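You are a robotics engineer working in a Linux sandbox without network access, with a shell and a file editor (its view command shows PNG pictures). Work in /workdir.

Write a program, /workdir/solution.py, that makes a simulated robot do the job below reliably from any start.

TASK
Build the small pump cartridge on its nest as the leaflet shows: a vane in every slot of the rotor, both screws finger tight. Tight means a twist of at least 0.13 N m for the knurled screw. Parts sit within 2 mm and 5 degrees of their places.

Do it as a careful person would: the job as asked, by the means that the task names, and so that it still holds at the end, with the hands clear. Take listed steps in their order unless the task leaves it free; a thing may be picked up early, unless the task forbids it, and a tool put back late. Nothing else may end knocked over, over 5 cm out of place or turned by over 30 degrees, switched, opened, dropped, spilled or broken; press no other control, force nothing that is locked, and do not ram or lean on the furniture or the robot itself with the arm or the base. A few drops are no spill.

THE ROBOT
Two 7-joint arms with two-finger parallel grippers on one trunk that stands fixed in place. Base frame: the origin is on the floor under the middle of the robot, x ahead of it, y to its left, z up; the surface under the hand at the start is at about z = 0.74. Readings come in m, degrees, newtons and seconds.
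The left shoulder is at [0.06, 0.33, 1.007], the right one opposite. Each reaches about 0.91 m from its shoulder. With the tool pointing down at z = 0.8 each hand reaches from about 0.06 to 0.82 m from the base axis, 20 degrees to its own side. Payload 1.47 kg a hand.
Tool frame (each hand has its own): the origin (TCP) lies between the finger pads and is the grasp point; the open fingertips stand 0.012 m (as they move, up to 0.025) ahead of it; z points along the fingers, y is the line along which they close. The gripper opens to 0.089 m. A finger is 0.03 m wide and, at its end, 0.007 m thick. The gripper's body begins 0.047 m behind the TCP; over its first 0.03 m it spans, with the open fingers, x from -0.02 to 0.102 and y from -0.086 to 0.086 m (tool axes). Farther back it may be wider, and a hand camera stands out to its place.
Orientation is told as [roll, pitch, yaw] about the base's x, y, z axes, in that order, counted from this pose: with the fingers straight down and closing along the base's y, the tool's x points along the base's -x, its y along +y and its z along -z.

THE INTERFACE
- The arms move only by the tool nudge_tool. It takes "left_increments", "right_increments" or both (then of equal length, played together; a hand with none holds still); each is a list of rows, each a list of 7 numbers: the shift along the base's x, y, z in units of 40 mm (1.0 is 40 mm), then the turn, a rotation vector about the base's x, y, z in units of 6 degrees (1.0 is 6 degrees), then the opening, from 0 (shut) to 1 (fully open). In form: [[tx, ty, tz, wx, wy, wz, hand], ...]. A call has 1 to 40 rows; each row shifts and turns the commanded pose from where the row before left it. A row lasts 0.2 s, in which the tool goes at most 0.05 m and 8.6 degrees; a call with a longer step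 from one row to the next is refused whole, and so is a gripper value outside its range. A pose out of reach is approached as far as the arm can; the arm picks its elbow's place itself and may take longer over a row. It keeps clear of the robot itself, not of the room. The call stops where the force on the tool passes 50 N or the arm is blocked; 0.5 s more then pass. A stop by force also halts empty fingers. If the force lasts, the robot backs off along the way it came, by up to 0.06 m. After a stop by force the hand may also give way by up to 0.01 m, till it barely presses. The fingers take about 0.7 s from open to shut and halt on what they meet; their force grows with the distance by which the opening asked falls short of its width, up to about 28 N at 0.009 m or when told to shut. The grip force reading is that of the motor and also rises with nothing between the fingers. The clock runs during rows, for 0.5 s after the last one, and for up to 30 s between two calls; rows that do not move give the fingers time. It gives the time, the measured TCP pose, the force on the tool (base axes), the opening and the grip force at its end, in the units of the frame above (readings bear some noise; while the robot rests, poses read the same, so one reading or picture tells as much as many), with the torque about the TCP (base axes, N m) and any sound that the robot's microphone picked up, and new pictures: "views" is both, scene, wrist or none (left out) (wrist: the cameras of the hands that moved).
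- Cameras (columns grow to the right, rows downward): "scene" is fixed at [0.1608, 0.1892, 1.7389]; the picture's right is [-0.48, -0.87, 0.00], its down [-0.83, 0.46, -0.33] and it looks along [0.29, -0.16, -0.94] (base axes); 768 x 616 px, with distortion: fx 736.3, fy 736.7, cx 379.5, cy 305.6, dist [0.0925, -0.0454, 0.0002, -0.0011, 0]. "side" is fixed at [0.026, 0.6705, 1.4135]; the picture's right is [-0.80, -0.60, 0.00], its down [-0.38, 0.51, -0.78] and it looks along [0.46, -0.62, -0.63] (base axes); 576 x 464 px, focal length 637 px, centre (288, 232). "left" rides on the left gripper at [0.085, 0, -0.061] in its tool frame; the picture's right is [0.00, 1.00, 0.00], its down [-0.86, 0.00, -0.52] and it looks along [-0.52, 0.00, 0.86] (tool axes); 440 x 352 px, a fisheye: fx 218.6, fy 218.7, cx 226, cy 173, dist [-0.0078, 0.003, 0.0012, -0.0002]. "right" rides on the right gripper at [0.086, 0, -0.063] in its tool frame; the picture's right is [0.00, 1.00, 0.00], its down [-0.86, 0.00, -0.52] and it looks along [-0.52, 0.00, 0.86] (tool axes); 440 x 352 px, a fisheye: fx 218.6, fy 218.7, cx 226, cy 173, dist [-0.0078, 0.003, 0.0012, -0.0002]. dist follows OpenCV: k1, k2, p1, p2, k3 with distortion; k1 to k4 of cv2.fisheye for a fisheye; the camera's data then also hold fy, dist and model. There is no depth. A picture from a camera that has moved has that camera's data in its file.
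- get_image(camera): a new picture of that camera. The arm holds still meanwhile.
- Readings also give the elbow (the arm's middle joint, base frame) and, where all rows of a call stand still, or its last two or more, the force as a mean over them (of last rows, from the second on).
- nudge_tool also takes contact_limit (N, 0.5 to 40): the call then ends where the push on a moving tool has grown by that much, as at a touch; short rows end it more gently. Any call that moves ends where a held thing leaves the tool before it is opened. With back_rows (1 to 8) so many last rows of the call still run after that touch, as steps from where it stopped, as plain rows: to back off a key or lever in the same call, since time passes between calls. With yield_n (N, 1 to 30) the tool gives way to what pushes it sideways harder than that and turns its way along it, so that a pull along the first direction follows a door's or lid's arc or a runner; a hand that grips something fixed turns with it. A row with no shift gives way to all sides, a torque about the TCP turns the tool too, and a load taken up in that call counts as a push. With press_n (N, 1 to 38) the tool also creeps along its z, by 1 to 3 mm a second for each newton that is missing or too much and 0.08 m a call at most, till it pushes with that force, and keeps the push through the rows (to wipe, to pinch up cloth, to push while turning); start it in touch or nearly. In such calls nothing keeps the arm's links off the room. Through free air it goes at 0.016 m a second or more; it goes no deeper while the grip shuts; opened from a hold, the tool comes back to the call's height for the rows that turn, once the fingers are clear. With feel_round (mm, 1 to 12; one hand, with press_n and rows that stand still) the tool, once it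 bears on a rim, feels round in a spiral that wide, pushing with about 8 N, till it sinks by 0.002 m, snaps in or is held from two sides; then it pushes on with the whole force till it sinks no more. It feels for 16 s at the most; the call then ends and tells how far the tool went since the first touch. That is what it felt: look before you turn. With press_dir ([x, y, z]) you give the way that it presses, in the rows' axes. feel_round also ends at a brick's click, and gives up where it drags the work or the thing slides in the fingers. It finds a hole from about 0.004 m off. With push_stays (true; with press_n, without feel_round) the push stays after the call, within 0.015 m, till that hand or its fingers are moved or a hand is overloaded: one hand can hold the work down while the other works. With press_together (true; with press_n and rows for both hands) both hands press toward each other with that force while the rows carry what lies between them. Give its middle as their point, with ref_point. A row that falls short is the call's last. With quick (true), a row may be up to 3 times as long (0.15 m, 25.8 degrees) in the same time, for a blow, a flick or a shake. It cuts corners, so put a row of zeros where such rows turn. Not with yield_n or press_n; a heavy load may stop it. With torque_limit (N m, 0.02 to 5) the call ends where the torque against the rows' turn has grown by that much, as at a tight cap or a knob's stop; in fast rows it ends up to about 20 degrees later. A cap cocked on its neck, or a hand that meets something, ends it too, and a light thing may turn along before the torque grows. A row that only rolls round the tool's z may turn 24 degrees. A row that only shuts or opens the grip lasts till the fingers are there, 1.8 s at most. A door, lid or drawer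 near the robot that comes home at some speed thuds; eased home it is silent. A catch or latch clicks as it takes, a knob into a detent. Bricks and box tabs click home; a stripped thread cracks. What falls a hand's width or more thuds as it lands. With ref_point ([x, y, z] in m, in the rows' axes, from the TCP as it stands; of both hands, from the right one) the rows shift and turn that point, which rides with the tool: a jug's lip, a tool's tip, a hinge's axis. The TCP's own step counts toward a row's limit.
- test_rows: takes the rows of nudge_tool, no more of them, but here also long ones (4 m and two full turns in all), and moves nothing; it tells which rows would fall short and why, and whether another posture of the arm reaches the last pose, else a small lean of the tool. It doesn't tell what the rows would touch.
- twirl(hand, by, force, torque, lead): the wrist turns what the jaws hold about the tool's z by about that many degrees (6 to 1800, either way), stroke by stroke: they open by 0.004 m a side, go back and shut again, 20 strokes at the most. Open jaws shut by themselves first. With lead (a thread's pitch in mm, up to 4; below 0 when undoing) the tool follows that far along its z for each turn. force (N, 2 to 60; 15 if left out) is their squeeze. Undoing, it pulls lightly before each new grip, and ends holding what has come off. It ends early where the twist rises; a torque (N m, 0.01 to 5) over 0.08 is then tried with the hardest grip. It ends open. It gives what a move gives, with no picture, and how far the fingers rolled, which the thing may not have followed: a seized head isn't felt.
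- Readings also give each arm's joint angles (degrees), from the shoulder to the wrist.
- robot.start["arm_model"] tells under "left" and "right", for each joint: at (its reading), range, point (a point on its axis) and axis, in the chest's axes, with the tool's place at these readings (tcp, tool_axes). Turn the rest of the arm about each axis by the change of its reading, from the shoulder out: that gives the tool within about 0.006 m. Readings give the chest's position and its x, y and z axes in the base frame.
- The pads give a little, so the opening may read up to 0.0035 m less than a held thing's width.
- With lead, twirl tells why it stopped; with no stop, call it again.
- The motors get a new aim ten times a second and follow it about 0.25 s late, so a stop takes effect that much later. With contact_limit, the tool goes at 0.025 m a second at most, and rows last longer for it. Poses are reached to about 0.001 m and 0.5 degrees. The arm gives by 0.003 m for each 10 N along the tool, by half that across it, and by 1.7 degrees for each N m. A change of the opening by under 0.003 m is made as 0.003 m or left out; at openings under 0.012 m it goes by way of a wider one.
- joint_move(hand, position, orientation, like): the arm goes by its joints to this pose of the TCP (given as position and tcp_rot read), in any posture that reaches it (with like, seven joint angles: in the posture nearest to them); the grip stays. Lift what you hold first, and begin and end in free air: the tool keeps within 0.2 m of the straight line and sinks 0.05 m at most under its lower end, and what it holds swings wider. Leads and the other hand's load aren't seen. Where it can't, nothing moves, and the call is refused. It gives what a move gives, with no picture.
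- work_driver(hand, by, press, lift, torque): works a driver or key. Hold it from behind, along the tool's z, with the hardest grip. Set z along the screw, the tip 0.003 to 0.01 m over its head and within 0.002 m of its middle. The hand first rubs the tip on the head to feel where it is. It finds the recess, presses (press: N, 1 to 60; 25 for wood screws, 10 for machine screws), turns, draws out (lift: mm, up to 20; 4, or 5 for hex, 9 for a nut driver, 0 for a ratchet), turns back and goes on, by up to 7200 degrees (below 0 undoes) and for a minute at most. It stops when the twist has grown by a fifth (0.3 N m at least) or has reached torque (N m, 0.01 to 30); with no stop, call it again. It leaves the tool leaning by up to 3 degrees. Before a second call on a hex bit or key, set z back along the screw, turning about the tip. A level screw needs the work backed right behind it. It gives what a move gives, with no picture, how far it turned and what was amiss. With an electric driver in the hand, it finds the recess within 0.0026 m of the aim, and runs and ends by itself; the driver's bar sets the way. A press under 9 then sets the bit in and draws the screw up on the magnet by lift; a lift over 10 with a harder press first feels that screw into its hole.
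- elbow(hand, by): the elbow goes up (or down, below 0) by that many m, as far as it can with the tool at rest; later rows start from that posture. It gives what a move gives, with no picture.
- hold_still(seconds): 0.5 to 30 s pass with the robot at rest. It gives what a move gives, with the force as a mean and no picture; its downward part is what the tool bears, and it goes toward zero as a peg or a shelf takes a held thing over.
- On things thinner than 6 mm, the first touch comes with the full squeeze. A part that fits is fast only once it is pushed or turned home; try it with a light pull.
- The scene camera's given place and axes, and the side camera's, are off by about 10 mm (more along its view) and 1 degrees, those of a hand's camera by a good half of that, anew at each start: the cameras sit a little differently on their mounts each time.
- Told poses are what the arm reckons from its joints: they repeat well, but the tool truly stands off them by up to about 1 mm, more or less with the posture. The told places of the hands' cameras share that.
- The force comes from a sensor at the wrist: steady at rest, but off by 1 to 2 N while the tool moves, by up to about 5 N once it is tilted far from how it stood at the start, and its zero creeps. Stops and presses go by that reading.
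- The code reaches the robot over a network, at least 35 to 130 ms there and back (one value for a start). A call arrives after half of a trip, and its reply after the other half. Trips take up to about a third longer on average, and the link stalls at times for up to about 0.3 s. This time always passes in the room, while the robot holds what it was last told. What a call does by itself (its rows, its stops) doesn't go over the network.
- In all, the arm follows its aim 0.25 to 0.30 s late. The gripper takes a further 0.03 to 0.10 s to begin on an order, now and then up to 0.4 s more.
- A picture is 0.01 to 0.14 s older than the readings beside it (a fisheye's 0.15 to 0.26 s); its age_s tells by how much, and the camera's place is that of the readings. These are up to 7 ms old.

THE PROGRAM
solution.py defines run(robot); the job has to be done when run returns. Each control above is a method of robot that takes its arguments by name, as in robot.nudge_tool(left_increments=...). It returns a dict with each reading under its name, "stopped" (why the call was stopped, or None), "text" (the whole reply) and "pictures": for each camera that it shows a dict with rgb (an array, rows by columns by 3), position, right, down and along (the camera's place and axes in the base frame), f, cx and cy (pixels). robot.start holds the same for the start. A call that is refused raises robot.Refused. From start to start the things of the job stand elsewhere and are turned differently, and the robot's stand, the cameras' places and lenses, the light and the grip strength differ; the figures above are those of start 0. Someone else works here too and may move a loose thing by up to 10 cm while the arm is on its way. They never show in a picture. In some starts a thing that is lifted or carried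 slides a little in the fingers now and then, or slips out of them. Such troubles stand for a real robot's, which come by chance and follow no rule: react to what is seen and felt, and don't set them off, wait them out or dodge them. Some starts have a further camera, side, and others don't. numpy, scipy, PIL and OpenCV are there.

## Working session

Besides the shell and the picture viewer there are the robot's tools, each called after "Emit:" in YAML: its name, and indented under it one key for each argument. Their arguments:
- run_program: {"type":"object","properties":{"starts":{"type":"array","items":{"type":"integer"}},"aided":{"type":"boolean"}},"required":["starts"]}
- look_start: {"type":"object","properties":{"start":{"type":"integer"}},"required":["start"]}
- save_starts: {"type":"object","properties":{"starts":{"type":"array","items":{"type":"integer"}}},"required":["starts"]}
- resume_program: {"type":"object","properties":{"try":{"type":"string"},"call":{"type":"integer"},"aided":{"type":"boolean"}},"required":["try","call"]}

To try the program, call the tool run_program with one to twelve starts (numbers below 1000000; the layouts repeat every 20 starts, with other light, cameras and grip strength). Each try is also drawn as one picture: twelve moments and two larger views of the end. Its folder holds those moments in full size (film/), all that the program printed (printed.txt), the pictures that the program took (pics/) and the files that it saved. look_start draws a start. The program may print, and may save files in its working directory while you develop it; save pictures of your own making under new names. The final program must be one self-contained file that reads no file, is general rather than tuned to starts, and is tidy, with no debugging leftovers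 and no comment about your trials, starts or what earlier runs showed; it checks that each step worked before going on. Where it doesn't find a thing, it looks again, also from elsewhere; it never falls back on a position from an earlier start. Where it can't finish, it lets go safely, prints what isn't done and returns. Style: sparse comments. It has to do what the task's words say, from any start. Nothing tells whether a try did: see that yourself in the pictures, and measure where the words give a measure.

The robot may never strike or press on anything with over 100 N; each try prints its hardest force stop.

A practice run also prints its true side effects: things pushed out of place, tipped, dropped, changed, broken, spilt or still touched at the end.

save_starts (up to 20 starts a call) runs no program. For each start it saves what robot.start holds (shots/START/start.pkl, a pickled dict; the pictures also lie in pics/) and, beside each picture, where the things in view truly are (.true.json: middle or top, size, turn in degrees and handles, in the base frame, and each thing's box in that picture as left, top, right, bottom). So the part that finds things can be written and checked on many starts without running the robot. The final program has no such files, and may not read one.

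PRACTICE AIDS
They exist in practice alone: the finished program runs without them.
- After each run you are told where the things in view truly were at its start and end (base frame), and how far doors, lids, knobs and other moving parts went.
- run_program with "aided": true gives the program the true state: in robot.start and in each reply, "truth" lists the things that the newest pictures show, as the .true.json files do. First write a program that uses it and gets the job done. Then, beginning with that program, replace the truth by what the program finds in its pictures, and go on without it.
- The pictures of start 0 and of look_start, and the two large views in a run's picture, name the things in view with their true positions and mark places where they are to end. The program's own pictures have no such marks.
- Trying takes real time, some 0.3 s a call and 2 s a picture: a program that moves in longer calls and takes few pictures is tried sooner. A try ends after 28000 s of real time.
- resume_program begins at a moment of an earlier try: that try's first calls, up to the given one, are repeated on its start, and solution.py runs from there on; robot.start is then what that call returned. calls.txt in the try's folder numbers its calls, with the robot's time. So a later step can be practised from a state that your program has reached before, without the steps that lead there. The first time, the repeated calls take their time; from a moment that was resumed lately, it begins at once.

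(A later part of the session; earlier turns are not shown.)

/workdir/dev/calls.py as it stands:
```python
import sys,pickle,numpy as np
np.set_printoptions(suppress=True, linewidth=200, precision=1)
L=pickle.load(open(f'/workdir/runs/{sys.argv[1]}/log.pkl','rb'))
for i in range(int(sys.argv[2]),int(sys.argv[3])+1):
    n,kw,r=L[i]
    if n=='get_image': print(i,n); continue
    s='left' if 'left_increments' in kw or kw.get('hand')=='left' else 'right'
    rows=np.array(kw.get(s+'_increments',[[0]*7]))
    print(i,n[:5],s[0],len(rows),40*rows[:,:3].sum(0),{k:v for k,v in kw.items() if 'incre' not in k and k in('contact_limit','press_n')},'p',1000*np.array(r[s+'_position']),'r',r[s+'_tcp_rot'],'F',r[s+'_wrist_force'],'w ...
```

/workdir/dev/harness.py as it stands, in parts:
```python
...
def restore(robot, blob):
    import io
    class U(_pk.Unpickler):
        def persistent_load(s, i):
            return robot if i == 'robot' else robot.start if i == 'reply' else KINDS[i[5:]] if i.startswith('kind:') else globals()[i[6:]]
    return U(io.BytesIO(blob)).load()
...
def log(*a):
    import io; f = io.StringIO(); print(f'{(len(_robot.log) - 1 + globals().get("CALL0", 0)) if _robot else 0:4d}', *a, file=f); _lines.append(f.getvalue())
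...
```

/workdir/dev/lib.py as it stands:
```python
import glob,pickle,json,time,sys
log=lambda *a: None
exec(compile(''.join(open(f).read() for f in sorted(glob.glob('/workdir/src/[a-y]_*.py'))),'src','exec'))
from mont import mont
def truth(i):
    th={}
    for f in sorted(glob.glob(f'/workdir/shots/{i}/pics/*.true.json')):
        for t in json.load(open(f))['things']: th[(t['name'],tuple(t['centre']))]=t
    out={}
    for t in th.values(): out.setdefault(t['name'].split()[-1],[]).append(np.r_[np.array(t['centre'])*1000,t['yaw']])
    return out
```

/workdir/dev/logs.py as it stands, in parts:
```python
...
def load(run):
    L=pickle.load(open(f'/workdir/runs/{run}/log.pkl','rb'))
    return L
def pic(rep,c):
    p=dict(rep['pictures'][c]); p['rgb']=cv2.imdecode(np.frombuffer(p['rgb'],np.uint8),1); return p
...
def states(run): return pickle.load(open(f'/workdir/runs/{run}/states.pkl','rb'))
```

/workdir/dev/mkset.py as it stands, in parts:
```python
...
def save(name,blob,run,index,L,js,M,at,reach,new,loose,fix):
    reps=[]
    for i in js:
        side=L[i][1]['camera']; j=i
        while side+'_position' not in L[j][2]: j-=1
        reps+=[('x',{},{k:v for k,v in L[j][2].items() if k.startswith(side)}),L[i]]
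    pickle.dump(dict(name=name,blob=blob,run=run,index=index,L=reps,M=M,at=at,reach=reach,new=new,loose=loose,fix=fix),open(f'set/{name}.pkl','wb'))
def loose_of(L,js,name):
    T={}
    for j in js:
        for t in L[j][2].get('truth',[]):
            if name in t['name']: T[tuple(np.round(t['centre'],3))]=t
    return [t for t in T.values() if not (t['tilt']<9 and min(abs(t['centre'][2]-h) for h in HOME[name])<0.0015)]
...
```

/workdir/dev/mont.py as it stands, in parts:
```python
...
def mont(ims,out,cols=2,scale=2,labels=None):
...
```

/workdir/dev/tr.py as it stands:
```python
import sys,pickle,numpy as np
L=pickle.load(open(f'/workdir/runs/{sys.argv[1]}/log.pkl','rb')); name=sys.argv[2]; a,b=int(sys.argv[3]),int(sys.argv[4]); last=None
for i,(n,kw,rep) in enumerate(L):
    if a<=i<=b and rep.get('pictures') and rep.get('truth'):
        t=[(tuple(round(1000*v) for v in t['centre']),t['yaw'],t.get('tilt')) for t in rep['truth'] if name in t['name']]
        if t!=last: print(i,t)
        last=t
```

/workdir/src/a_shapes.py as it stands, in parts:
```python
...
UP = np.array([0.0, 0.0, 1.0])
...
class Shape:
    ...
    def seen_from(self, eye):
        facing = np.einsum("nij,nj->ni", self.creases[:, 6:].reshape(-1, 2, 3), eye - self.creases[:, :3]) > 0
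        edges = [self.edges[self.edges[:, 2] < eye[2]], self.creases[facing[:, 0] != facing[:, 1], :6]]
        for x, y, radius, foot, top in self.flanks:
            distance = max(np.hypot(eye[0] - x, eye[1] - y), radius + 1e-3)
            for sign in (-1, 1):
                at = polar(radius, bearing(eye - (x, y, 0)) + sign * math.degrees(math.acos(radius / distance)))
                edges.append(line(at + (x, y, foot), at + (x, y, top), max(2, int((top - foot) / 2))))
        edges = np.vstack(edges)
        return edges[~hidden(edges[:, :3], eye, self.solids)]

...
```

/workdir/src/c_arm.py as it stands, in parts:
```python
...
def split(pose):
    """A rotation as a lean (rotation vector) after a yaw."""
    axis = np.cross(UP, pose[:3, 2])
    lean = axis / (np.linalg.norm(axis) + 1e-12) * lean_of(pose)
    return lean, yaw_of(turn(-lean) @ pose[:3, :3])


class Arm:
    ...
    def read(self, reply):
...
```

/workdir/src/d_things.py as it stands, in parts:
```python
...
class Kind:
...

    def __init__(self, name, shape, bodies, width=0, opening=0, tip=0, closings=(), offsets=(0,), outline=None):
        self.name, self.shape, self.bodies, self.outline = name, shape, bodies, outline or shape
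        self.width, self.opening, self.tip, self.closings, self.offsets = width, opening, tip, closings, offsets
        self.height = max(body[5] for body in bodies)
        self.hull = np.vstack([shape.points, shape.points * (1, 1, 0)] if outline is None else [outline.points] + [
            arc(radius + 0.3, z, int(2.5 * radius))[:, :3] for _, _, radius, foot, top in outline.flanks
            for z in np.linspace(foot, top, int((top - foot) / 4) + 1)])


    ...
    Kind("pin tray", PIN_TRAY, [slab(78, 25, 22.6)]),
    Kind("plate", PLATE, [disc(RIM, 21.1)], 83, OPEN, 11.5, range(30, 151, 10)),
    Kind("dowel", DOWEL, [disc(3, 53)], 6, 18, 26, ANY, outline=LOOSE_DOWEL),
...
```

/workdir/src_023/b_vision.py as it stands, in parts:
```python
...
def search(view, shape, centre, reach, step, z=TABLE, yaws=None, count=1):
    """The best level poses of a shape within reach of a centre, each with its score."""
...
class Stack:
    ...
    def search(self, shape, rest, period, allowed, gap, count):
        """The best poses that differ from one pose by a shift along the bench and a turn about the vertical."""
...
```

```bash
cd /workdir; awk '$1>=60' runs/024_start4/log.txt | grep -v "locate\|swing\|  push" | cut -c1-200 | head -120; python3 dev/tr.py 024_start4 dowel 60 580 | head -30
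```

```text
  65 look_for [724.55  63.93] [(0.24, [751.0, 76.0, 34.0], 42, False), (0.23, [754.0, 89.0, 37.0], 43, False), (0.21, [742.0, 39.0, 33.0], 41, False)]
  75 look_for [722.62 125.64] [(0.23, [735.0, 101.0, 41.0], 57, False), (0.21, [737.0, 107.0, 35.0], 45, False), (0.21, [738.0, 96.0, 35.0], 45, False)]
  85 look_for [722.02  36.92] [(0.29, [739.0, 44.0, 44.0], 59, False), (0.29, [738.0, 65.0, 42.0], 59, False), (0.28, [745.0, 13.0, 33.0], 43, False)]
  93 look_for [694.48 117.38] [(0.73, [600.0, 50.0, 35.0], 5, False), (0.65, [600.0, 50.0, 35.0], 5, False), (0.54, [602.0, 51.0, 37.0], 4, False)]
  93 found [([0.6, 0.05, 0.775], -88.0, 5)]
  93 # advance plate t None
  93 plan plate ('left', 3.7, 'w', 83, 'lean', 5, 0, 'room', 20.0, 20.0, 'wind', 180, 184, None, [669.0, 292.0])
  95 spot 0.58 -0.0 [-0.29 -0.8   0.  ]
 101 grip 84.0 [3.4 0.1 0. ] [-0.14 -0.59  0.38 -0.11  0.33  0.2 ]
 103 held plate 0.46 [ 0.    0.09  0.41  0.13  2.38 -1.28] y 0.11
 105 held plate 0.83 [ 0.    0.08 -0.55 -0.01  2.22  0.84] y 0.19
 106 over [-0.03 -0.1   2.05 -0.06] [ 0.1 -0.7 -4.9]
 108 down 0 [ 0.3   0.06  3.25 -0.06] [ 0.4 -0.4 -5.5]
 109 seated [-0.3  -0.28 -0.26 -0.05] [ 1.3  1.  -1.8]
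 111 truth [('plate', [0.67, 0.292, 0.75], -60.0, 0)]
 111 # hunt plate t 350.1
 119 look_for [669.48 292.06] [(np.float64(0.74), [670.0, 292.0, 11.0], 0, False), (np.float64(0.68), [670.0, 292.0, 10.0], 0, False), (np.float64(0.68), [670.0, 292.0, 10.0], 0, False)]
 119 found [([0.67, 0.292, 0.75], -60.0, 0)]
 119 # advance plate t None
 119 plan plate ('left', 4.9, 'w', 83, 'lean', 0, 0, 'room', 20.0, 8.7, 'wind', 74, 67, 'nest', [600.0, 50.0])
 126 grip 83.6 [ 0.9 -0.6 -0.3] [-0.45  0.1   0.31  0.2   0.2   0.26]
 128 held plate 0.69 [-0.    0.21 -0.26 -0.11 -0.73 -1.21] y 0.18
 130 held plate 0.66 [-0.   -0.27  0.16  0.12  0.18  0.55] y -0.07
 137 over [-0.03 -0.47 47.2  -0.02] [ 0.3 -0.3 -5.2]
 139 down 0 [-0.73  0.23  3.1  -0.02] [ 0.6 -0.4 -5. ]
 143 seated [-0.33  0.23  0.1  -0.02] [ 0.1  0.  -5.2]
 146 measure plate 0.68 [0.4  0.2  0.29] [0.4  0.2  0.29]
 146 truth [('plate', [0.6, 0.05, 0.77], -90.0, 0)]
 146 # advance dowel t None
 151 plan dowel ('right', 13.7, 'w', 6, 'lean', 6, 6, 'room', 14.4, 12.5, 'wind', 210, 207, 'plate', [565.0, 50.0])
 153 measure pin tray 0.9 [ 0.26 -0.01 -0.04] 
 153 measure dowel 0.68 [ 0.09 -0.26  0.  ] 
 156 grip 6.0 [-0.4 -0.4 -0.2] [-0.09  0.28  0.36  0.09  0.    0.05]
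 158 # drop dowel 8 [565.  49.  55.]
 158 TROUBLE the dowel slipped out (test)
 159 # hunt dowel t 451.0
 167 look_for [565.49  49.49] [(0.65, [447.0, 45.0, 3.0], 90, False), (0.63, [448.0, 44.0, 3.0], 90, False), (0.61, [448.0, 44.0, 4.0], 90, False)]
 167 found [([0.447, 0.045, 0.743], -109.0, 90)]
 167 # advance dowel t None
 167 plan dowel ('right', 27.7, 'w', 6, 'lean', 63, 27, 'room', 1.6, 14.1, 'wind', 246, 305, 'plate', [565.0, 50.0])
 169 spot 0.45 -1.4 [ 0.51  0.18 -0.  ]
 172 floor False -0.3496653147476536 [-0.5 -0.9  0.2]
 173 grip 6.0 [-0.8 -0.9 -0.3] [ 0.2   0.63  0.39  0.09 -0.1  -0.1 ]
 176 measure plate 0.64 [-0.59 -0.22 -0.09] [-0.19 -0.02  0.19]
 180 gauge 2.8872735042923523
 186 over [-0.32 -0.37 10.6   0.2 ] [-0.4 -1.  -0.2]
 188 down 0 [ 1.67 -0.06  8.46  0.16] [-1.2 -2.7  6.8]
 191 measure plate 0.6 [-0.5   0.2  -0.03] [-0.7   0.18  0.17]
 195 gauge -0.8617382088403929
 203 over [-0.49 -0.48 11.9  -0.29] [-0.5 -0.9 -0.3]
 205 down 1 [ 2.05  0.23  8.5  -0.43] [-1.9 -3.2  7.7]
 206 felt [ -3.94   0.79 -22.77  -0.06] [-1.4 -1.1  1. ]
 207 seated [-3.83  1.18 -3.7  -0.1 ] [-0.4 -0.8 -0.5]
 210 measure dowel 0.07 [ 0.33 -0.03 -0.  ] [ -0.84  35.15 -89.83]
 210 TROUBLE the dowel does not sit right
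 210 # hunt dowel t None
 218 look_for [564.97  48.93] [(np.float64(0.48), [536.0, 35.0, 3.0], 90, False), (np.float64(0.47), [535.0, 35.0, 3.0], 90, False), (np.float64(0.46), [535.0, 35.0, 3.0], 90, False)]
 228 look_for [535.87  35.22] [(np.float64(0.42), [535.0, 35.0, 4.0], 88, False), (np.float64(0.42), [535.0, 35.0, 4.0], 90, False), (np.float64(0.4), [535.0, 35.0, 3.0], 85, False)]
 236 look_for [500.98 117.38] [(np.float64(0.54), [537.0, 35.0, 2.0], 88, False), (np.float64(0.53), [536.0, 35.0, 3.0], 90, False), (np.float64(0.53), [536.0, 35.0, 3.0], 90, False)]
 246 look_for [613.11  20.08] [(np.float64(0.14), [589.0, 17.0, 43.0], 90, False), (np.float64(0.14), [589.0, 18.0, 43.0], 91, False), (np.float64(0.11), [586.0, 8.0, 43.0], 90, False)]
 254 look_for [500.98 -59.64] [(np.float64(0.51), [536.0, 35.0, 3.0], 90, False), (np.float64(0.49), [536.0, 35.0, 3.0], 90, False), (np.float64(0.49), [536.0, 35.0, 3.0], 90, False)]
 265 look_for [694.48 117.38] [(np.float64(0.34), [714.0, 22.0, 3.0], 90, False), (np.float64(0.33), [714.0, 22.0, 3.0], 90, False), (np.float64(0.32), [714.0, 21.0, 1.0], 90, False)]
 275 look_for [714.14  22.17] [(np.float64(0.21), [717.0, 21.0, 3.0], 90, False), (np.float64(0.19), [717.0, 22.0, 6.0], 81, False), (np.float64(0.19), [717.0, 21.0, 3.0], 90, False)]
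 286 look_for [694.48 -59.64] [(np.float64(0.21), [602.0, 48.0, 66.0], 90, False), (np.float64(0.2), [611.0, -101.0, 11.0], 92, False), (np.float64(0.19), [622.0, 9.0, 31.0], 60, False)]
 297 look_for [500.98 294.41] [(np.float64(0.15), [529.0, 221.0, 15.0], 90, False), (np.float64(0.15), [501.0, 203.0, 15.0], 90, False), (np.float64(0.14), [501.0, 203.0, 15.0], 90, False)]
 305 look_for [694.48 294.41] [(np.float64(0.24), [569.0, 193.0, 3.0], 90, False), (np.float64(0.24), [568.0, 190.0, 3.0], 90, False), (np.float64(0.24), [570.0, 204.0, 3.0], 90, False)]
 316 look_for [ 500.98 -236.67] [(np.float64(0.19), [532.0, -238.0, 16.0], 90, False), (np.float64(0.19), [532.0, -238.0, 16.0], 90, False), (np.float64(0.19), [532.0, -238.0, 16.0], 90, False)]
 324 look_for [ 694.48 -236.67] [(np.float64(0.3), [683.0, -137.0, 21.0], 91, False), (np.float64(0.3), [682.0, -137.0, 21.0], 91, False), (np.float64(0.3), [682.0, -137.0, 21.0], 90, False)]
 334 look_for [ 682.74 -137.2 ] [(np.float64(0.16), [681.0, -137.0, 21.0], 91, False), (np.float64(0.16), [681.0, -137.0, 22.0], 91, False), (np.float64(0.15), [709.0, -114.0, 26.0], 90, False)]
 345 look_for [500.98 471.43] [(np.float64(0.16), [540.0, 365.0, 27.0], 90, False), (np.float64(0.14), [538.0, 364.0, 27.0], 90, False), (np.float64(0.14), [540.0, 365.0, 27.0], 92, False)]
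 353 look_for [694.48 471.43] [(np.float64(0.23), [578.0, 378.0, 3.0], 90, False), (np.float64(0.23), [577.0, 381.0, 3.0], 90, False), (np.float64(0.22), [578.0, 374.0, 3.0], 90, False)]
 353 found [([0.536, 0.035, 0.743], 158.0, 90)]
 353 # advance dowel t None
 353 plan dowel ('left', 19.2, 'w', 6, 'lean', 65, 27, 'room', 2.4, 18.2, 'wind', 284, 264, 'plate', [635.0, 49.0])
 355 spot 0.45 -1.5 [ 0.2   0.07 -0.  ]
 358 floor False -0.6966877132903164 [ 1.1 -0.5 -0.5]
 359 grip 6.0 [ 0.9 -0.5 -1. ] [-0.44  0.52 -0.94  0.09  0.07  0.  ]
 362 measure plate 0.59 [ 1.4  -0.6  -0.29] [ 0.7  -0.42 -0.12]
 366 gauge 0.8555634640696326
 371 over [-0.35  0.05 12.    0.2 ] [ 0.8 -0.3 -0.9]
 373 down 0 [-0.74 -0.97  2.66  0.2 ] [ 0.2  0.2 -0.3]
 374 seated [-0.65 -0.72 -0.46  0.2 ] [0.  0.3 2.4]
 377 measure dowel 0.75 [-0.22 -0.43  0.  ] [  0.89 -36.13  59.88]
 377 measure plate 0.67 [ 0.18  0.   -0.11] [ 0.89 -0.42 -0.24]
 377 truth [('dowel', [0.636, 0.05, 0.797], 105.0, 180)]
 377 # advance dowel t None
 377 plan dowel ('right', 9.8, 'w', 6, 'lean', 0, 0, 'room', 14.5, 11.4, 'wind', 307, 307, 'plate', [565.0, 51.0])
 382 measure pin tray 1.0 [-0.55  0.07 -0.07] 
 382 measure dowel 0.59 [-0.15  0.18  0.  ] 
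 385 grip 6.0 [-0.7 -0.4 -0.7] [-0.44  0.38 -0.53 -0.2   0.3  -0.36]
 387 # drop dowel 3 [615.  19.  76.]
 387 TROUBLE the dowel slipped out (test)
 388 # hunt dowel t 1075.1
 396 look_for [615.08  18.58] [(0.52, [674.0, 2.0, 3.0], 90, False), (0.52, [674.0, 2.0, 3.0], 90, False), (0.52, [674.0, 2.0, 3.0], 90, False)]
 409 look_for [674.03   1.86] [(0.44, [674.0, 2.0, 3.0], 90, False), (0.44, [674.0, 2.0, 3.0], 90, False), (0.4, [674.0, 1.0, 3.0], 90, False)]
 409 found [([0.674, 0.002, 0.743], -9.0, 90)]
 409 # advance dowel t None
 409 way out left [-3.47 19.7   0.  ] room 2.740571430804941 lean 0.0 at [  9.   -4.  -24.3]
 412 touch -0.10045659939942198 [ 0.8 -0.6  0. ]
 413 press -0.2004565993994447 [ 0.6 -0.4  2.5]
 414 dragged [-3.88 19.57 -1.9 ] [ 1.1 -0.9 -0.2]
 415 # hunt dowel t 1156.5
 423 look_for [673.74   1.89] [(np.float64(0.39), [674.0, 4.0, 5.0], 90, False), (np.float64(0.38), [675.0, 4.0, 3.0], 90, False), (np.float64(0.35), [675.0, 3.0, 3.0], 90, False)]
 433 look_for [674.28   4.31] [(np.float64(0.3), [675.0, 4.0, 3.0], 90, False), (np.float64(0.29), [675.0, 4.0, 3.0], 90, False), (np.float64(0.28), [675.0, 4.0, 3.0], 90, False)]
 446 look_for [600.12 -94.55] [(np.float64(0.18), [594.0, -117.0, 16.0], 90, False), (np.float64(0.18), [594.0, -117.0, 16.0], 90, False), (np.float64(0.18), [594.0, -117.0, 16.0], 90, False)]
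 454 look_for [694.48 -59.64] [(np.float64(0.4), [675.0, 4.0, 3.0], 90, False), (np.float64(0.39), [675.0, 3.0, 3.0], 90, False), (np.float64(0.39), [675.0, 3.0, 3.0], 90, False)]
 465 look_for [694.48 117.38] [(np.float64(0.48), [675.0, 4.0, 3.0], 90, False), (np.float64(0.48), [675.0, 3.0, 3.0], 90, False), (np.float64(0.47), [675.0, 3.0, 3.0], 90, False)]
 475 look_for [712.03  21.32] [(np.float64(0.2), [712.0, 22.0, 22.0], 83, False), (np.float64(0.19), [712.0, 22.0, 23.0], 87, False), (np.float64(0.18), [719.0, 21.0, 23.0], 93, False)]
 483 look_for [500.98 -59.64] [(np.float64(0.31), [595.0, 45.0, 87.0], 0, False), (np.float64(0.29), [592.0, -91.0, 16.0], 90, False), (np.float64(0.27), [593.0, -91.0, 16.0], 90, False)]
 493 look_for [594.74  44.61] [(np.float64(0.12), [627.0, 17.0, 43.0], 96, False), (np.float64(0.1), [566.0, 74.0, 43.0], 85, False), (np.float64(0.09), [565.0, 28.0, 43.0], 90, False)]
 501 look_for [500.98 117.38] [(np.float64(0.21), [591.0, 52.0, 45.0], 89, False), (np.float64(0.19), [607.0, 45.0, 68.0], 85, False), (np.float64(0.19), [607.0, 44.0, 66.0], 90, False)]
 512 look_for [ 694.48 -236.67] [(np.float64(0.3), [681.0, -137.0, 22.0], 91, False), (np.float64(0.3), [679.0, -137.0, 22.0], 91, False), (np.float64(0.3), [683.0, -137.0, 22.0], 91, False)]
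 522 look_for [ 680.97 -136.99] [(np.float64(0.18), [681.0, -137.0, 21.0], 92, False), (np.float64(0.17), [681.0, -137.0, 22.0], 91, False), (np.float64(0.16), [681.0, -137.0, 22.0], 91, False)]
 533 look_for [694.48 294.41] [(np.float64(0.23), [570.0, 210.0, 3.0], 90, False), (np.float64(0.23), [569.0, 210.0, 2.0], 94, False), (np.float64(0.22), [570.0, 198.0, 3.0], 90, False)]
 544 look_for [ 500.98 -236.67] [(np.float64(0.18), [547.0, -208.0, 16.0], 90, False), (np.float64(0.18), [547.0, -208.0, 16.0], 90, False), (np.float64(0.18), [532.0, -238.0, 16.0], 90, False)]
 555 look_for [500.98 294.41] [(np.float64(0.18), [500.0, 200.0, 15.0], 90, False), (np.float64(0.15), [501.0, 202.0, 15.0], 90, False), (np.float64(0.15), [526.0, 223.0, 26.0], 61, False)]
 563 look_for [694.48 471.43] [(np.float64(0.23), [579.0, 375.0, 3.0], 90, False), (np.float64(0.2), [580.0, 375.0, 3.0], 90, False), (np.float64(0.19), [577.0, 382.0, 3.0], 90, False)]
 573 look_for [500.98 471.43] [(np.float64(0.16), [539.0, 364.0, 27.0], 90, False), (np.float64(0.16), [541.0, 365.0, 27.0], 91, False), (np.float64(0.15), [533.0, 362.0, 27.0], 90, False)]
 573 TROUBLE postponed the dowel is nowhere to be seen
 573 TROUBLE stopped the dowel is nowhere to be seen
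61 [((711, 1, 771), -103.0, 0), ((702, -38, 771), -103.0, 0)]
161 [((447, 45, 743), -109.0, 90), ((702, -38, 771), -103.0, 0)]
176 [((564, 57, 817), 136.0, 163), ((702, -38, 771), -103.0, 0)]
191 [((564, 57, 820), 137.0, 162), ((702, -38, 771), -103.0, 0)]
210 [((536, 35, 743), 158.0, 90), ((702, -38, 771), -103.0, 0)]
362 [((636, 49, 820), 105.0, 178), ((702, -38, 771), -103.0, 0)]
377 [((636, 50, 797), 105.0, 180), ((702, -38, 771), -103.0, 0)]
390 [((636, 50, 797), 105.0, 180), ((674, 2, 743), -9.0, 90)]
417 [((636, 50, 797), 105.0, 180), ((675, 4, 743), -10.0, 90)]
```

```bash
cd /workdir; python3 dev/calls.py 024_start19 624 636 | cut -c1-220; python3 - <<'P'
import pickle
L=pickle.load(open('/workdir/runs/024_start19/log.pkl','rb'))
for i in (628,629,630): print(L[i][2]['text'][:900]); print()
P
python3 dev/tr.py 024_start3 dowel 100 200; awk '$1>=102 && $1<=128' runs/024_start3/log.txt | grep -v "locate\|swing\|  push" | cut -c1-200
```

```text
624 nudge l 17 [13.8 -4.   0.1] {} p [387.  226.3 864.7] r [0.0, -0.1, -61.4] F [-0.4, -0.5, -0.2] w 88.8 j [-28, -22, 47, 150, 22, 47, 119] 
625 get_image
626 nudge l 4 [ 0.   0.  65.1] {} p [386.4 226.3 930.2] r [0.0, -0.1, -61.4] F [-0.6, -0.4, -0.3] w 88.8 j [-26, -30, 41, 144, 22, 61, 118] 
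627 joint l 1 [0 0 0] {} p [ 249.7  619.4 1000. ] r [-0.2, 0.1, -180.0] F [-0.3, -0.3, -0.2] w 88.8 j [-55, -26, -2, 136, -1, 69, -56] 
628 nudge r 24 [ 99.3 873.2 -70.3] {} p [332.1 104.4 940.7] r [5.4, 46.2, 157.6] F [-0.6, 0.3, 1.7] w 14.1 j [-44, -43, 106, 109, -6, 62, 93] 
629 nudge r 11 [  18.7  148.8 -129.4] {} p [332.1 104.4 940.6] r [5.4, 46.2, 157.7] F [-0.7, 0.3, 1.9] w 28.8 j [-44, -43, 106, 109, -6, 62, 93] 
630 nudge r 14 [  18.7  148.8 -129.3] {} p [332.1 104.4 940.6] r [5.4, 46.2, 157.7] F [-0.4, 0.5, 1.6] w 28.8 j [-44, -43, 106, 109, -6, 62, 93] 
631 nudge r 5 [ 18.7 148.8 -10.6] {} p [332.1 104.4 940.6] r [5.4, 46.2, 157.7] F [-0.8, 0.4, 1.8] w 28.8 j [-44, -43, 106, 109, -6, 62, 93] 
632 nudge r 11 [  18.7  148.8 -129.3] {} p [332.1 104.4 940.6] r [5.4, 46.2, 157.7] F [-0.6, 0.3, 1.6] w 28.8 j [-44, -43, 106, 109, -6, 62, 93] 
633 nudge r 14 [  18.7  148.8 -129.3] {} p [332.1 104.4 940.6] r [5.4, 46.2, 157.7] F [-0.6, 0.5, 1.7] w 28.8 j [-44, -43, 106, 109, -6, 62, 93] 
634 nudge r 5 [ 18.7 148.8 -10.6] {} p [332.1 104.4 940.6] r [5.4, 46.2, 157.7] F [-0.5, 0.3, 1.6] w 28.8 j [-44, -43, 106, 109, -6, 62, 93] 
635 joint r 1 [0 0 0] {} p [359.1 248.2 929.8] r [0.2, -0.1, 150.1] F [-0.6, 0.5, 1.0] w 28.8 j [64, 39, -3, 68, 2, 73, 92] 
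636 nudge r 9 [  -0.3    0.5 -119.9] {} p [358.3 248.7 810.5] r [-0.2, 0.1, 150.7] F [-0.3, 0.6, 1.2] w 28.8 j [64, 45, -2, 78, 2, 57, 91] 
time: 1361.0
left_position: [0.25, 0.6193, 1.0]
left_tcp_rot: [-0.2, 0.0, -179.9]
left_wrist_force: [-0.4, -0.4, -0.2]
left_wrist_torque: [0.06, -0.06, -0.01]
left_gripper_width: 0.0888
left_gripper_force: 0.0
left_joint angles: [-54.9, -25.4, -1.5, 136.0, -0.8, 69.3, -55.9]
left_elbow: [0.014, 0.2669, 1.2939]
right_position: [0.3321, 0.1044, 0.9407]
right_tcp_rot: [5.4, 46.2, 157.6]
right_wrist_force: [-0.6, 0.3, 1.7]
right_wrist_torque: [0.03, 0.1, 0.03]
right_gripper_width: 0.0141
right_gripper_force: 0.1
right_joint angles: [-44.1, -43.0, 105.9, 108.9, -6.0, 62.0, 93.0]
right_elbow: [-0.056, -0.1472, 1.212]
right hand out of reach, approached as far as the arm can: row 20 (row 20: the arm would meet the other arm; short by 0.017 m and 1.0 degrees)
right joints allow a turn about the tool's z of: [0.0, -290.0]
chest position: [-0.0, 0.0, 1.0072]
chest axes: [[1.0, 0.0, 0.0], [0.0, 1.0

time: 1362.6
left_position: [0.2499, 0.6193, 1.0]
left_tcp_rot: [-0.2, 0.1, -179.9]
left_wrist_force: [-0.3, -0.4, -0.2]
left_wrist_torque: [0.07, -0.05, -0.01]
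left_gripper_width: 0.0888
left_gripper_force: 0.0
left_joint angles: [-54.9, -25.4, -1.5, 136.0, -0.8, 69.3, -55.9]
left_elbow: [0.014, 0.2669, 1.2939]
right_position: [0.3321, 0.1044, 0.9406]
right_tcp_rot: [5.4, 46.2, 157.7]
right_wrist_force: [-0.7, 0.3, 1.9]
right_wrist_torque: [0.04, 0.11, 0.04]
right_gripper_width: 0.0288
right_gripper_force: 0.1
right_joint angles: [-44.1, -43.0, 105.9, 108.9, -6.0, 62.0, 93.0]
right_elbow: [-0.0559, -0.1469, 1.211]
right hand out of reach, approached as far as the arm can: row 2 (row 2: the arm would meet the other arm; short by 0.019 m and 1.0 degrees)
right joints allow a turn about the tool's z of: [0.0, -290.0]
chest position: [-0.0, 0.0, 1.0072]
chest axes: [[1.0, 0.0, 0.0], [0.0, 1

time: 1363.4
left_position: [0.2499, 0.6193, 1.0]
left_tcp_rot: [-0.2, 0.1, -179.9]
left_wrist_force: [-0.5, -0.4, -0.2]
left_wrist_torque: [0.08, -0.07, -0.02]
left_gripper_width: 0.0888
left_gripper_force: 0.1
left_joint angles: [-54.9, -25.4, -1.5, 136.0, -0.8, 69.3, -55.9]
left_elbow: [0.014, 0.2669, 1.2939]
right_position: [0.3321, 0.1044, 0.9406]
right_tcp_rot: [5.4, 46.2, 157.7]
right_wrist_force: [-0.4, 0.5, 1.6]
right_wrist_torque: [0.0, 0.12, 0.0]
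right_gripper_width: 0.0288
right_gripper_force: 0.0
right_joint angles: [-44.1, -43.0, 105.9, 108.9, -6.0, 62.0, 93.0]
right_elbow: [-0.0559, -0.1469, 1.211]
right hand out of reach, approached as far as the arm can: row 1 (row 1: the arm would meet the other arm; short by 0.01 m and 1.0 degrees)
right joints allow a turn about the tool's z of: [0.0, -290.0]
chest position: [-0.0, 0.0, 1.0072]
chest axes: [[1.0, 0.0, 0.0], [0.0, 1.0,

105 [((515, 99, 797), -60.0, 0), ((542, -109, 766), -150.0, 90)]
120 [((515, 99, 797), -60.0, 0), ((584, 99, 821), -106.0, 1)]
131 [((515, 99, 797), -60.0, 0), ((585, 97, 821), -105.0, 3)]
148 [((515, 99, 797), -60.0, 0), ((626, 111, 743), 57.0, 90)]
177 [((515, 99, 797), -60.0, 0), ((633, 102, 743), 59.0, 90)]
 102 # drop dowel 1 [560. -77.  43.]
 102 TROUBLE the dowel slipped out (test)
 103 # hunt dowel t 210.9
 111 look_for [559.33 -76.71] [(0.61, [541.0, -108.0, 26.0], 90, False), (0.6, [541.0, -108.0, 26.0], 90, False), (0.59, [541.0, -108.0, 26.0], 90, False)]
 111 found [([0.542, -0.109, 0.766], -150.0, 90)]
 111 # advance dowel t None
 111 plan dowel ('right', 27.8, 'w', 6, 'lean', 63, 27, 'room', 1.6, 13.9, 'wind', 268, 308, 'plate', [584.0, 99.0])
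 113 spot 0.46 0.2 [-0.64 -1.32 -0.  ]
 116 floor False -0.3460588201343171 [-0.3  0.4 -0.2]
 117 grip 6.0 [-0.4  0.4 -0.5] [ 0.02  0.62  0.04  0.04 -0.2  -0.07]
 120 measure plate 0.69 [-0.6  -0.85  0.52] [-1.42 -0.37  0.39]
 124 gauge -0.049236945636152996
 126 over [ 0.32 -0.3  11.16 -0.19] [-0.2  0.6 -0.5]
 128 down 0 [ 0.76  1.49  8.76 -0.09] [-1.3  0.5  6. ]
```

```bash
cd /workdir/dev; python3 - <<'P'
from logs import *
ims=[];lab=[]
for run,i in (('024_start4',176),('024_start4',191),('024_start4',362),('024_start3',120),('024_start3',131),('024_start8',82)):
    L=load(run)
    while L[i][0]!='get_image': i+=1
    p=pic(L[i][2],L[i][1]['camera']); ims.append(p['rgb'][60:300,100:350,::-1].copy()); lab.append(f'{run} {i}')
mont(ims,'/workdir/v/a.png',3,2,lab)
P
```

```text
(no output)
```

View /workdir/v/a.png

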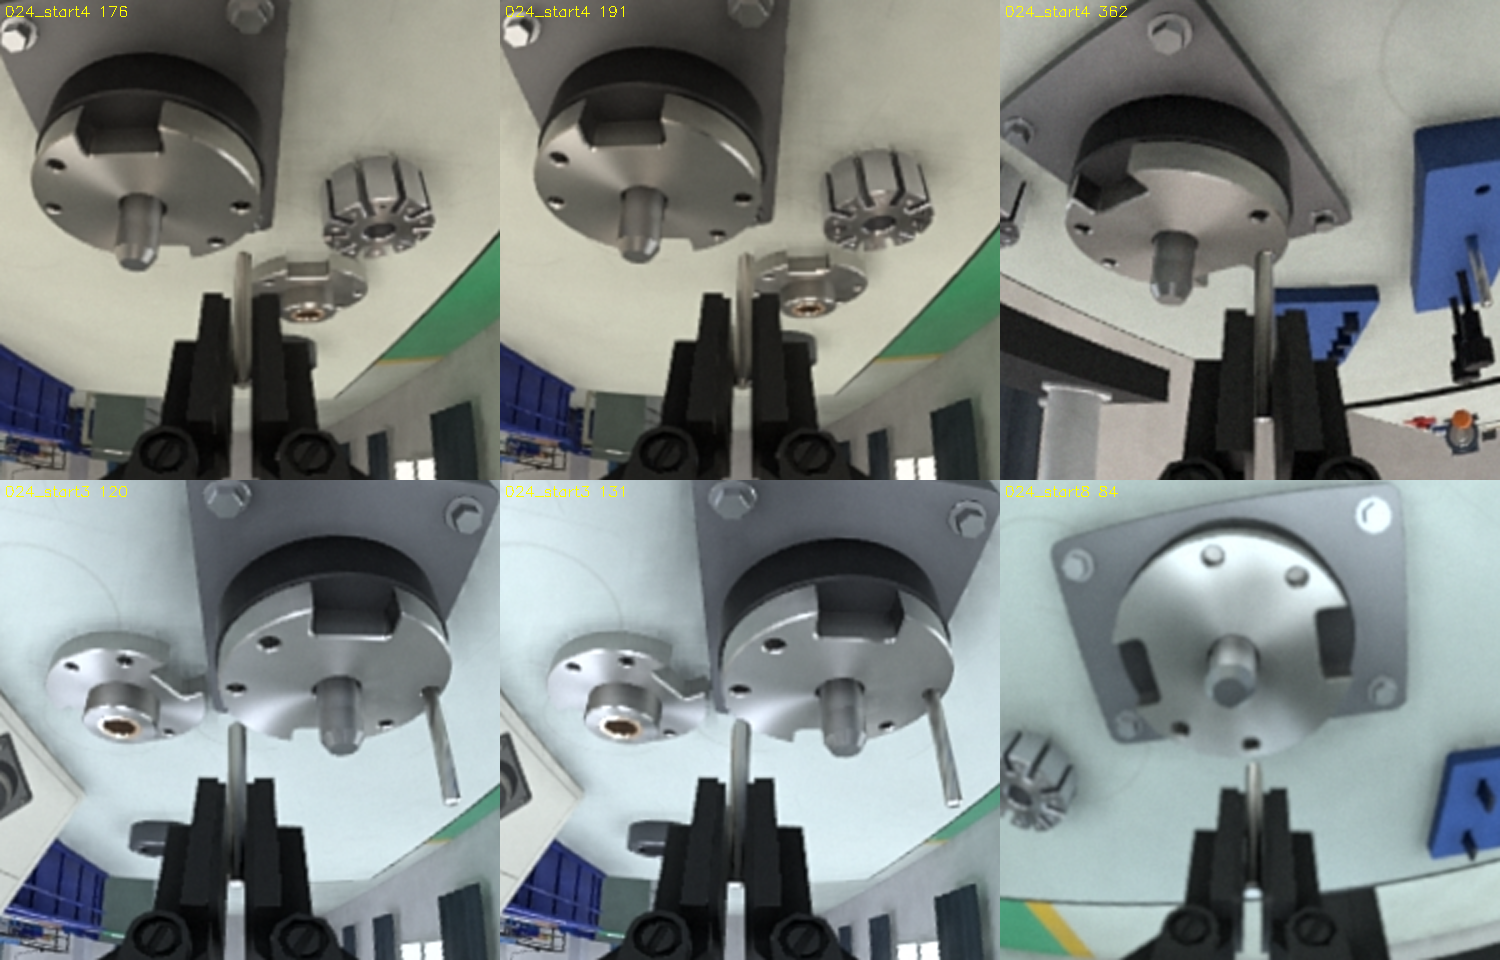

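```bash
cd /workdir/dev; cat mkset.py; cat det.py | head -40; ls set | sed 's/_[0-9]*\.pkl//' | sort | uniq -c | awk '{printf "%s(%s) ",$2,$1}'; cat ev.sh cmp.py; cat drops2.py
```

```text
# builds the offline set of hunts: one pickle a case in /tmp/set
from det import *
import os
os.makedirs('/workdir/dev/set',exist_ok=True)
HOME={'vane':(.757,.792),'dowel':(.771,.7975,.798,.797),'screw':(.780,.810),'plate':(.770,),'ring':(.792,),'rotor':(.792,),'cover':(.817,)}
def save(name,blob,run,index,L,js,M,at,reach,new,loose,fix):
    reps=[]
    for i in js:
        side=L[i][1]['camera']; j=i
        while side+'_position' not in L[j][2]: j-=1
        reps+=[('x',{},{k:v for k,v in L[j][2].items() if k.startswith(side)}),L[i]]
    pickle.dump(dict(name=name,blob=blob,run=run,index=index,L=reps,M=M,at=at,reach=reach,new=new,loose=loose,fix=fix),open(f'set/{name}.pkl','wb'))
def loose_of(L,js,name):
    T={}
    for j in js:
        for t in L[j][2].get('truth',[]):
            if name in t['name']: T[tuple(np.round(t['centre'],3))]=t
    return [t for t in T.values() if not (t['tilt']<9 and min(abs(t['centre'][2]-h) for h in HOME[name])<0.0015)]
if sys.argv[1]=='014':
  for e in cases(range(16,26),('vane','dowel','screw','plate','ring','rotor','cover')):
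    save(f"{e['name']}_014_{e['start']}_{e['call']}",states(e['run'])[e['call']],e['run'],e['index'],e['L'],e['views'],e['M'],e['at'][:2],125,e['new'],e['loose'],True)
else:
  for run in sys.argv[1:]:
    L=load(run); S=states(run); lines=open(f'../runs/{run}/log.txt').read().splitlines(); n=0
    c0=min(S) if 'AREA' in lines[0] else 0
    for l in lines:
        w=l.split()
        if w[1:3]==['#','hunt']: st=int(w[0]); name=w[3]
        if w[1:2]==['look_for']:
            call=int(w[0])-c0; at=np.array(re.search(r'\[(.*?)\]',l)[1].split(),float)
            c=restore(S[st]); index=next(i for i,t in enumerate(c.things) if t.lost and t.name==name); M={a.side:a.mount for a in c.arms}
            js=[j for j in range(call,prev if n and prev>st-c0 else st-c0,-1) if L[j][0]=='get_image'][:5][::-1]; prev=call; n+=1
            if len(js)<4: continue
            lo=loose_of(L,js,name); reach=125 if len(js)==4 else 30
            new=[t for t in lo if np.abs(1000*np.array(t['centre'][:2])-at).max()<reach]
            save(f"{name}_{run[:3]}_{run[9:]}_{call+c0}",S[st],run,index,L,js,M,at,reach,new,lo,False)
            if n>=16: break
from cases import *
import os
IMS=[];LAB=[]
def prep(c,run):
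    for t in c.things: t.__dict__.setdefault('lost',t.pose[2,3]<100); t.__dict__.setdefault('misses',[])
    l=next(l for l in open(f'/workdir/runs/{run}/log.txt') if "('nest'," in l)
    c.area=np.sort(np.array([[float(u),float(v)] for u,v in re.findall(r'\[(-?[\d.]+), (-?[\d.]+)\]',l)]),0)[[0,-1]]
    return c
if __name__=='__main__':
  for e in cases(list(map(int,sys.argv[2:])),sys.argv[1].split(',')):
    t0=time.time(); c=prep(restore(states(e['run'])[e['call']]),e['run']); part=c.things[e['index']]; kind=part.kind; part.lost=True
    if c.cover not in c.fitted and c.cover.parent is not None and part is not c.cover: c.cover.lost=True
    views=[view_at(e['L'],j,e['M']) for j in e['views']]
    others=[1000*np.array(t['centre']) for t in e['loose']]; new=[1000*np.array(t['centre']) for t in e['new']]
    found=c.recognise(views,part,flat(*e['at']),125); res=[]
    for s,p,seat in found:
        m=apply(p,kind.outline.middle)
        res.append((s,min([np.linalg.norm(m-o) for o in others],default=99),min([np.linalg.norm(m-o) for o in new],default=99),lean_of(p),m,p))
    hit=next((r for r in res if r[2]<3),None); fp=next((r for r in res if r[1]>7),None) if others else None
    f=lambda r: None if r is None else f'{r[0]:.2f} d {r[1]:.1f} lean {r[3]:.0f} z {r[4][2]-740:.1f}'
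    print(e['start'],e['call'],e['name'],[(round(1000*t['centre'][2]-740),t['tilt']) for t in e['new']],'|',f(hit),'| FP',f(fp),'' if others else [f(r)+str(r[4][:2].round()) for r in res[:1]],f'{time.time()-t0:.0f}s',flush=True)
    if res:
        r=res[0]
        for v in views:
            im=draw(v,kind.outline,r[5],2); q=(v.project(r[4])+.5)*2
            IMS.append(cv2.getRectSubPix(im,(250,250),tuple(map(float,q)))); LAB.append(f"{e['start']}:{e['call']} {r[0]:.2f}")
  pickle.dump((IMS,LAB),open(f'/tmp/ims{sys.argv[2]}.pkl','wb'))
cover_014_16(1) cover_014_20(1) cover_018_24(1) dowel_014_16(2) dowel_014_20(2) dowel_018_12(16) ring_014_16(1) ring_014_20(1) rotor_018_25(1) screw_014_16(2) screw_014_17(2) screw_014_18(2) screw_014_19(2) screw_014_20(2) screw_014_21(2) screw_014_22(2) screw_014_23(2) screw_014_24(2) screw_014_25(2) screw_018_2(1) screw_018_7(1) vane_014_17(9) vane_014_18(9) vane_014_19(9) vane_014_21(9) vane_014_22(9) vane_014_23(9) vane_014_24(9) vane_014_25(9) vane_018_1(4) vane_018_16(4) vane_018_18(1) vane_018_20(1) vane_018_25(1) vane_018_3(12) vane_018_6(4) vane_018_7(7) vane_019_18(16) (SHOW=1 python3 det.py vane 17 21 22 24 > /tmp/a.txt &  python3 det.py vane 18 19 23 25 > /tmp/b.txt; wait); cat /tmp/a.txt /tmp/b.txt | sed -E 's/ +/ /g' | awk -F'|' '{split($3,f," "); split($2,h," "); if (h[1]=="None" || h[1]<0.6 || f[2]+0>0.4) print $1 "|" h[1], h[3], "k" h[7] "|" f[2], f[4], f[10], f[12]}'
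import sys,glob,numpy as np
R={}
for tag in sys.argv[2:]:
    for f in glob.glob(f'/tmp/ev_{tag}_?.txt'):
        for l in open(f):
            a=l.split('|'); R.setdefault(a[0],{})[tag]=(None if a[1].strip()=='-' else float(a[1]),float(a[2]),a[3].strip())
lim=float(sys.argv[1])
for n in sorted(R):
    r=R[n]
    if any((v[0] is not None and (v[0]<lim or v[0]<v[1]+.1)) or v[1]>.36 for v in r.values()): print(n[:48].ljust(48),' || '.join(f'{v[0]} {v[1]}' for v in r.values()),list(r.values())[-1][2])
for tag in sys.argv[2:]:
    h=np.array([r[tag][0] for r in R.values() if tag in r and r[tag][0] is not None]); f=np.array([r[tag][1] for r in R.values() if tag in r])
    print(tag,len(h),'hit pct',np.percentile(h,[5,10,20,50]).round(2),'<.42:',(h<.42).sum(),'fp pct',np.percentile(f,[50,80,90,100]).round(2))
from logs import *
import re
def events(run):
    L=load(run); out=[]
    for line in open(f'/workdir/runs/{run}/log.txt'):
        m=re.match(r'\s*(\d+) # drop (\w+) (\d+) \[(.*)\]',line)
        if m: out.append(dict(run=run,call=int(m[1]),name=m[2],index=int(m[3]),at=np.array(m[4].split(),float)))
        m=re.match(r'\s*(\d+) # seen',line)
        if m: out[-1]['views']=[j for j in range(out[-1]['call'],int(m[1])+1) if L[j][0]=='get_image']
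    return L,out
if __name__=='__main__':
    ims=[];lab=[]
    for run in sys.argv[3:]:
        L,ev=events(run)
        for e in ev:
            if e['name'] in sys.argv[2].split(','):
                j=e['views'][1]; ims.append(np.ascontiguousarray(pic(L[j][2],L[j][1]['camera'])['rgb'][:260,30:410,::-1])); lab.append(f"{run} {j} {e['name']}")
    mont(ims,sys.argv[1],5,1.0,lab)
```

```bash
cd /workdir/dev; cat > mkset2.py <<'P'
from det import *
src=open('mkset.py').read().split("if sys.argv[1]=='014'")[0]; exec(src)
for run in sys.argv[1:]:
    L=load(run); S=states(run); lines=open(f'../runs/{run}/log.txt').read().splitlines(); cnt=collections.Counter(); prev=0
    for l in lines:
        w=l.split()
        if w[1:3]==['#','hunt']: st=int(w[0]); name=w[3]
        if w[1:2]==['look_for']:
            call=int(w[0]); at=np.array(re.search(r'\[(.*?)\]',l)[1].split(),float)
            js=[j for j in range(call,max(prev,st),-1) if L[j][0]=='get_image'][:5][::-1]; prev=call
            if name not in ('plate','ring','rotor','cover') or len(js)<4: continue
            c=restore(S[st]); index=next(i for i,t in enumerate(c.things) if t.name==name); M={a.side:a.mount for a in c.arms}
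            lo=loose_of(L,js,name); reach=125 if len(js)==4 else 30
            new=[t for t in lo if np.abs(1000*np.array(t['centre'][:2])-at).max()<reach]
            key=(name,tuple(new[0]['centre']) if new else None); cnt[key]+=1
            if cnt[key]>(3 if new else 4): continue
            save(f"L{name}_{run[:3]}_{run[9:]}_{call}",S[st],run,index,L,js,M,at,reach,new,lo,False)
            print(name,run,call,reach,[(round(1000*t['centre'][2]-740),t['tilt']) for t in new])
P
python3 mkset2.py $(cd ../runs; ls -d 022_* 023_* 024_*) 2>&1 | tail -80
```

```text
cover 022_start30 548 125 []
plate 022_start37 51 125 []
plate 022_start37 59 125 []
plate 022_start37 75 125 []
plate 022_start37 83 125 []
rotor 023_start0 203 125 [(12, 0)]
cover 023_start1 352 125 [(17, 6)]
cover 023_start1 377 125 [(13, 0)]
plate 023_start10 57 125 []
ring 023_start10 197 125 [(12, 0)]
rotor 023_start10 236 125 [(12, 0)]
rotor 023_start10 252 125 [(12, 0)]
cover 023_start11 414 125 [(17, 6)]
cover 023_start11 440 125 [(13, 0)]
plate 023_start13 54 125 [(10, 0)]
plate 023_start14 57 125 [(10, 0)]
ring 023_start14 252 125 []
rotor 023_start14 269 125 [(12, 0)]
ring 023_start2 205 125 [(32, 33)]
ring 023_start2 235 125 [(12, 0)]
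plate 023_start37 54 125 []
plate 023_start8 58 125 [(10, 0)]
ring 023_start8 217 125 [(73, 34)]
ring 023_start8 227 30 [(73, 34)]
ring 023_start9 195 125 [(12, 0)]
rotor 023_start9 237 125 [(12, 0)]
cover 023_start9 547 125 []
rotor 024_start1 147 125 [(76, 0)]
rotor 024_start1 163 125 []
rotor 024_start1 177 125 []
rotor 024_start1 189 30 []
rotor 024_start1 199 30 []
rotor 024_start1 289 125 [(27, 90)]
rotor 024_start1 411 125 [(27, 90)]
rotor 024_start1 421 30 [(27, 90)]
ring 024_start13 134 125 []
plate 024_start16 54 125 [(17, 19)]
plate 024_start16 66 30 []
plate 024_start16 76 30 []
plate 024_start16 86 30 []
plate 024_start16 94 125 [(17, 19)]
plate 024_start16 112 125 [(17, 19)]
plate 024_start16 122 30 []
rotor 024_start2 160 125 [(12, 0)]
plate 024_start4 55 125 [(35, 5)]
plate 024_start4 65 30 []
plate 024_start4 75 30 []
plate 024_start4 85 30 []
plate 024_start4 93 125 [(35, 5)]
plate 024_start4 119 125 [(10, 0)]
plate 024_start5 54 125 [(10, 0)]
ring 024_start7 130 125 []
rotor 024_start8 170 125 [(12, 0)]
cover 024_start8 440 125 [(13, 0)]
```

```bash
cd /workdir; python3 - <<'P'
def sub(path, old, new):
    s = open(path).read()
    assert s.count(old) == 1, (path, old, s.count(old))
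    open(path, 'w').write(s.replace(old, new))
S, A, D, E = 'src/a_shapes.py', 'src/c_arm.py', 'src/d_things.py', 'src/e_cell.py'
sub(S, '''        edges = [self.edges[self.edges[:, 2] < eye[2]], self.creases[facing[:, 0] != facing[:, 1], :6]]
''', '''        ray = eye - self.edges[:, :3]
        edges = [self.edges[ray[:, 2] > 0.2 * np.hypot(*ray[:, :2].T)], self.creases[facing[:, 0] != facing[:, 1], :6]]
''')
sub(D, '''        self.hull = np.vstack([shape.points, shape.points * (1, 1, 0)] if outline is None else [outline.points] + [
''', '''        underside = shape.points * (1, 1, 0) + UP * boss * (np.hypot(*shape.points[:, :2].T)[:, None] > 23)
        self.hull = np.vstack([shape.points, underside] if outline is None else [outline.points] + [
''')
sub(D, '''offsets=(0,), outline=None):''', '''offsets=(0,), outline=None, boss=0):''')
sub(D, '''range(30, 151, 10)),''', '''range(30, 151, 10), boss=9),''')
P
cd dev; cat > evl.sh <<'P'
(python3 evs.py $1 L 0 "$2" & python3 evs.py $1 L 1 "$2"; wait); cat /tmp/ev_$1_?.txt | sort | awk -F'|' '$2!=" - " || $3>0.3'
P
time bash evl.sh a pass
```

```text
Lcover_022_30_548 [] | - | 0.76 | [668. 398.  13.] 17s
Lcover_023_11_414 [(17, 6)] | 0.67 | 0.47 | [551.  -0.  27.] 18s
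Lcover_023_11_440 [(13, 0)] | 0.74 | 0.20 | [455. 167.  27.] 15s
Lcover_023_1_352 [(17, 6)] | 0.64 | 0.46 | [504.   0.  28.] 21s
Lcover_023_1_377 [(13, 0)] | 0.74 | 0.20 | [406. 209.  29.] 17s
Lcover_023_9_547 [] | - | 0.74 | [500.  49.  77.] 22s
Lcover_024_8_440 [(13, 0)] | 0.69 | 0.17 | [652.  90.  32.] 19s
Lplate_022_37_51 [] | - | 0.31 | [552. 379.  11.] 17s
Lplate_022_37_59 [] | - | 0.32 | [553. 379.  12.] 16s
Lplate_022_37_75 [] | - | 0.33 | [556. 381.   9.] 17s
Lplate_022_37_83 [] | - | 0.35 | [553. 379.  11.] 17s
Lplate_023_10_57 [] | - | 0.83 | [599. 100.  29.] 24s
Lplate_023_13_54 [(10, 0)] | 0.72 | 0.26 | [503.   0.  11.] 21s
Lplate_023_14_57 [(10, 0)] | 0.76 | 0.25 | [736. -10.  23.] 21s
Lplate_023_8_58 [(10, 0)] | 0.65 | 0.18 | [561.  29.  24.] 21s
Lplate_024_16_112 [(17, 19)] | 0.63 | 0.30 | [450.  48.  14.] 22s
Lplate_024_16_54 [(17, 19)] | 0.62 | 0.19 | [462. 122.  35.] 24s
Lplate_024_16_94 [(17, 19)] | 0.65 | 0.19 | [470. 120.  22.] 26s
Lplate_024_4_119 [(10, 0)] | 0.75 | 0.20 | [539. 210.  12.] 15s
Lplate_024_4_55 [(35, 5)] | 0.68 | 0.28 | [604.  49.  24.] 23s
Lplate_024_4_93 [(35, 5)] | 0.72 | 0.32 | [608.  50.  19.] 15s
Lplate_024_5_54 [(10, 0)] | 0.75 | 0.17 | [648.  52.  20.] 14s
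Lring_023_10_197 [(12, 0)] | 0.69 | 0.27 | [599. 221.  24.] 21s
Lring_023_14_252 [] | - | 0.75 | [651. -52.  52.] 22s
Lring_023_2_205 [(32, 33)] | 0.64 | 0.21 | [527. 142.  12.] 22s
Lring_023_2_235 [(12, 0)] | 0.78 | 0.26 | [ 519. -352.   21.] 15s
Lring_023_8_217 [(73, 34)] | 0.55 | 0.19 | [648.  61.  52.] 19s
Lring_023_8_227 [(73, 34)] | 0.38 | 0.19 | [652.  64.  80.] 18s
Lring_023_9_195 [(12, 0)] | 0.71 | 0.25 | [488. 430.  26.] 17s
Lring_024_13_134 [] | - | 0.76 | [499.  -0.  52.] 22s
Lring_024_7_130 [] | - | 0.78 | [550.  -1.  52.] 20s
Lrotor_023_0_203 [(12, 0)] | 0.81 | 0.30 | [664.  31.  24.] 11s
Lrotor_023_10_236 [(12, 0)] | 0.75 | 0.26 | [518.  38.  20.] 10s
Lrotor_023_10_252 [(12, 0)] | 0.79 | 0.33 | [521.  39.  24.] 6s
Lrotor_023_14_269 [(12, 0)] | 0.78 | 0.29 | [641. -41.  24.] 9s
Lrotor_023_9_237 [(12, 0)] | 0.73 | 0.24 | [482. 155.  24.] 10s
Lrotor_024_1_147 [(76, 0)] | 0.68 | 0.25 | [ 548. -119.   29.] 10s
Lrotor_024_1_289 [(27, 90)] | 0.20 | 0.28 | [701. -28.  30.] 10s
Lrotor_024_1_411 [(27, 90)] | 0 | 0.26 | [697.  -6.  27.] 8s
Lrotor_024_1_421 [(27, 90)] | 0 | 0.21 | [696.  11.  26.] 5s
Lrotor_024_2_160 [(12, 0)] | 0.77 | 0.29 | [511.  69.  21.] 11s
Lrotor_024_8_170 [(12, 0)] | 0.66 | 0.26 | [637.  53.  30.] 9s
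real	7m32.997s
user	14m37.901s
sys	0m0.965s
```

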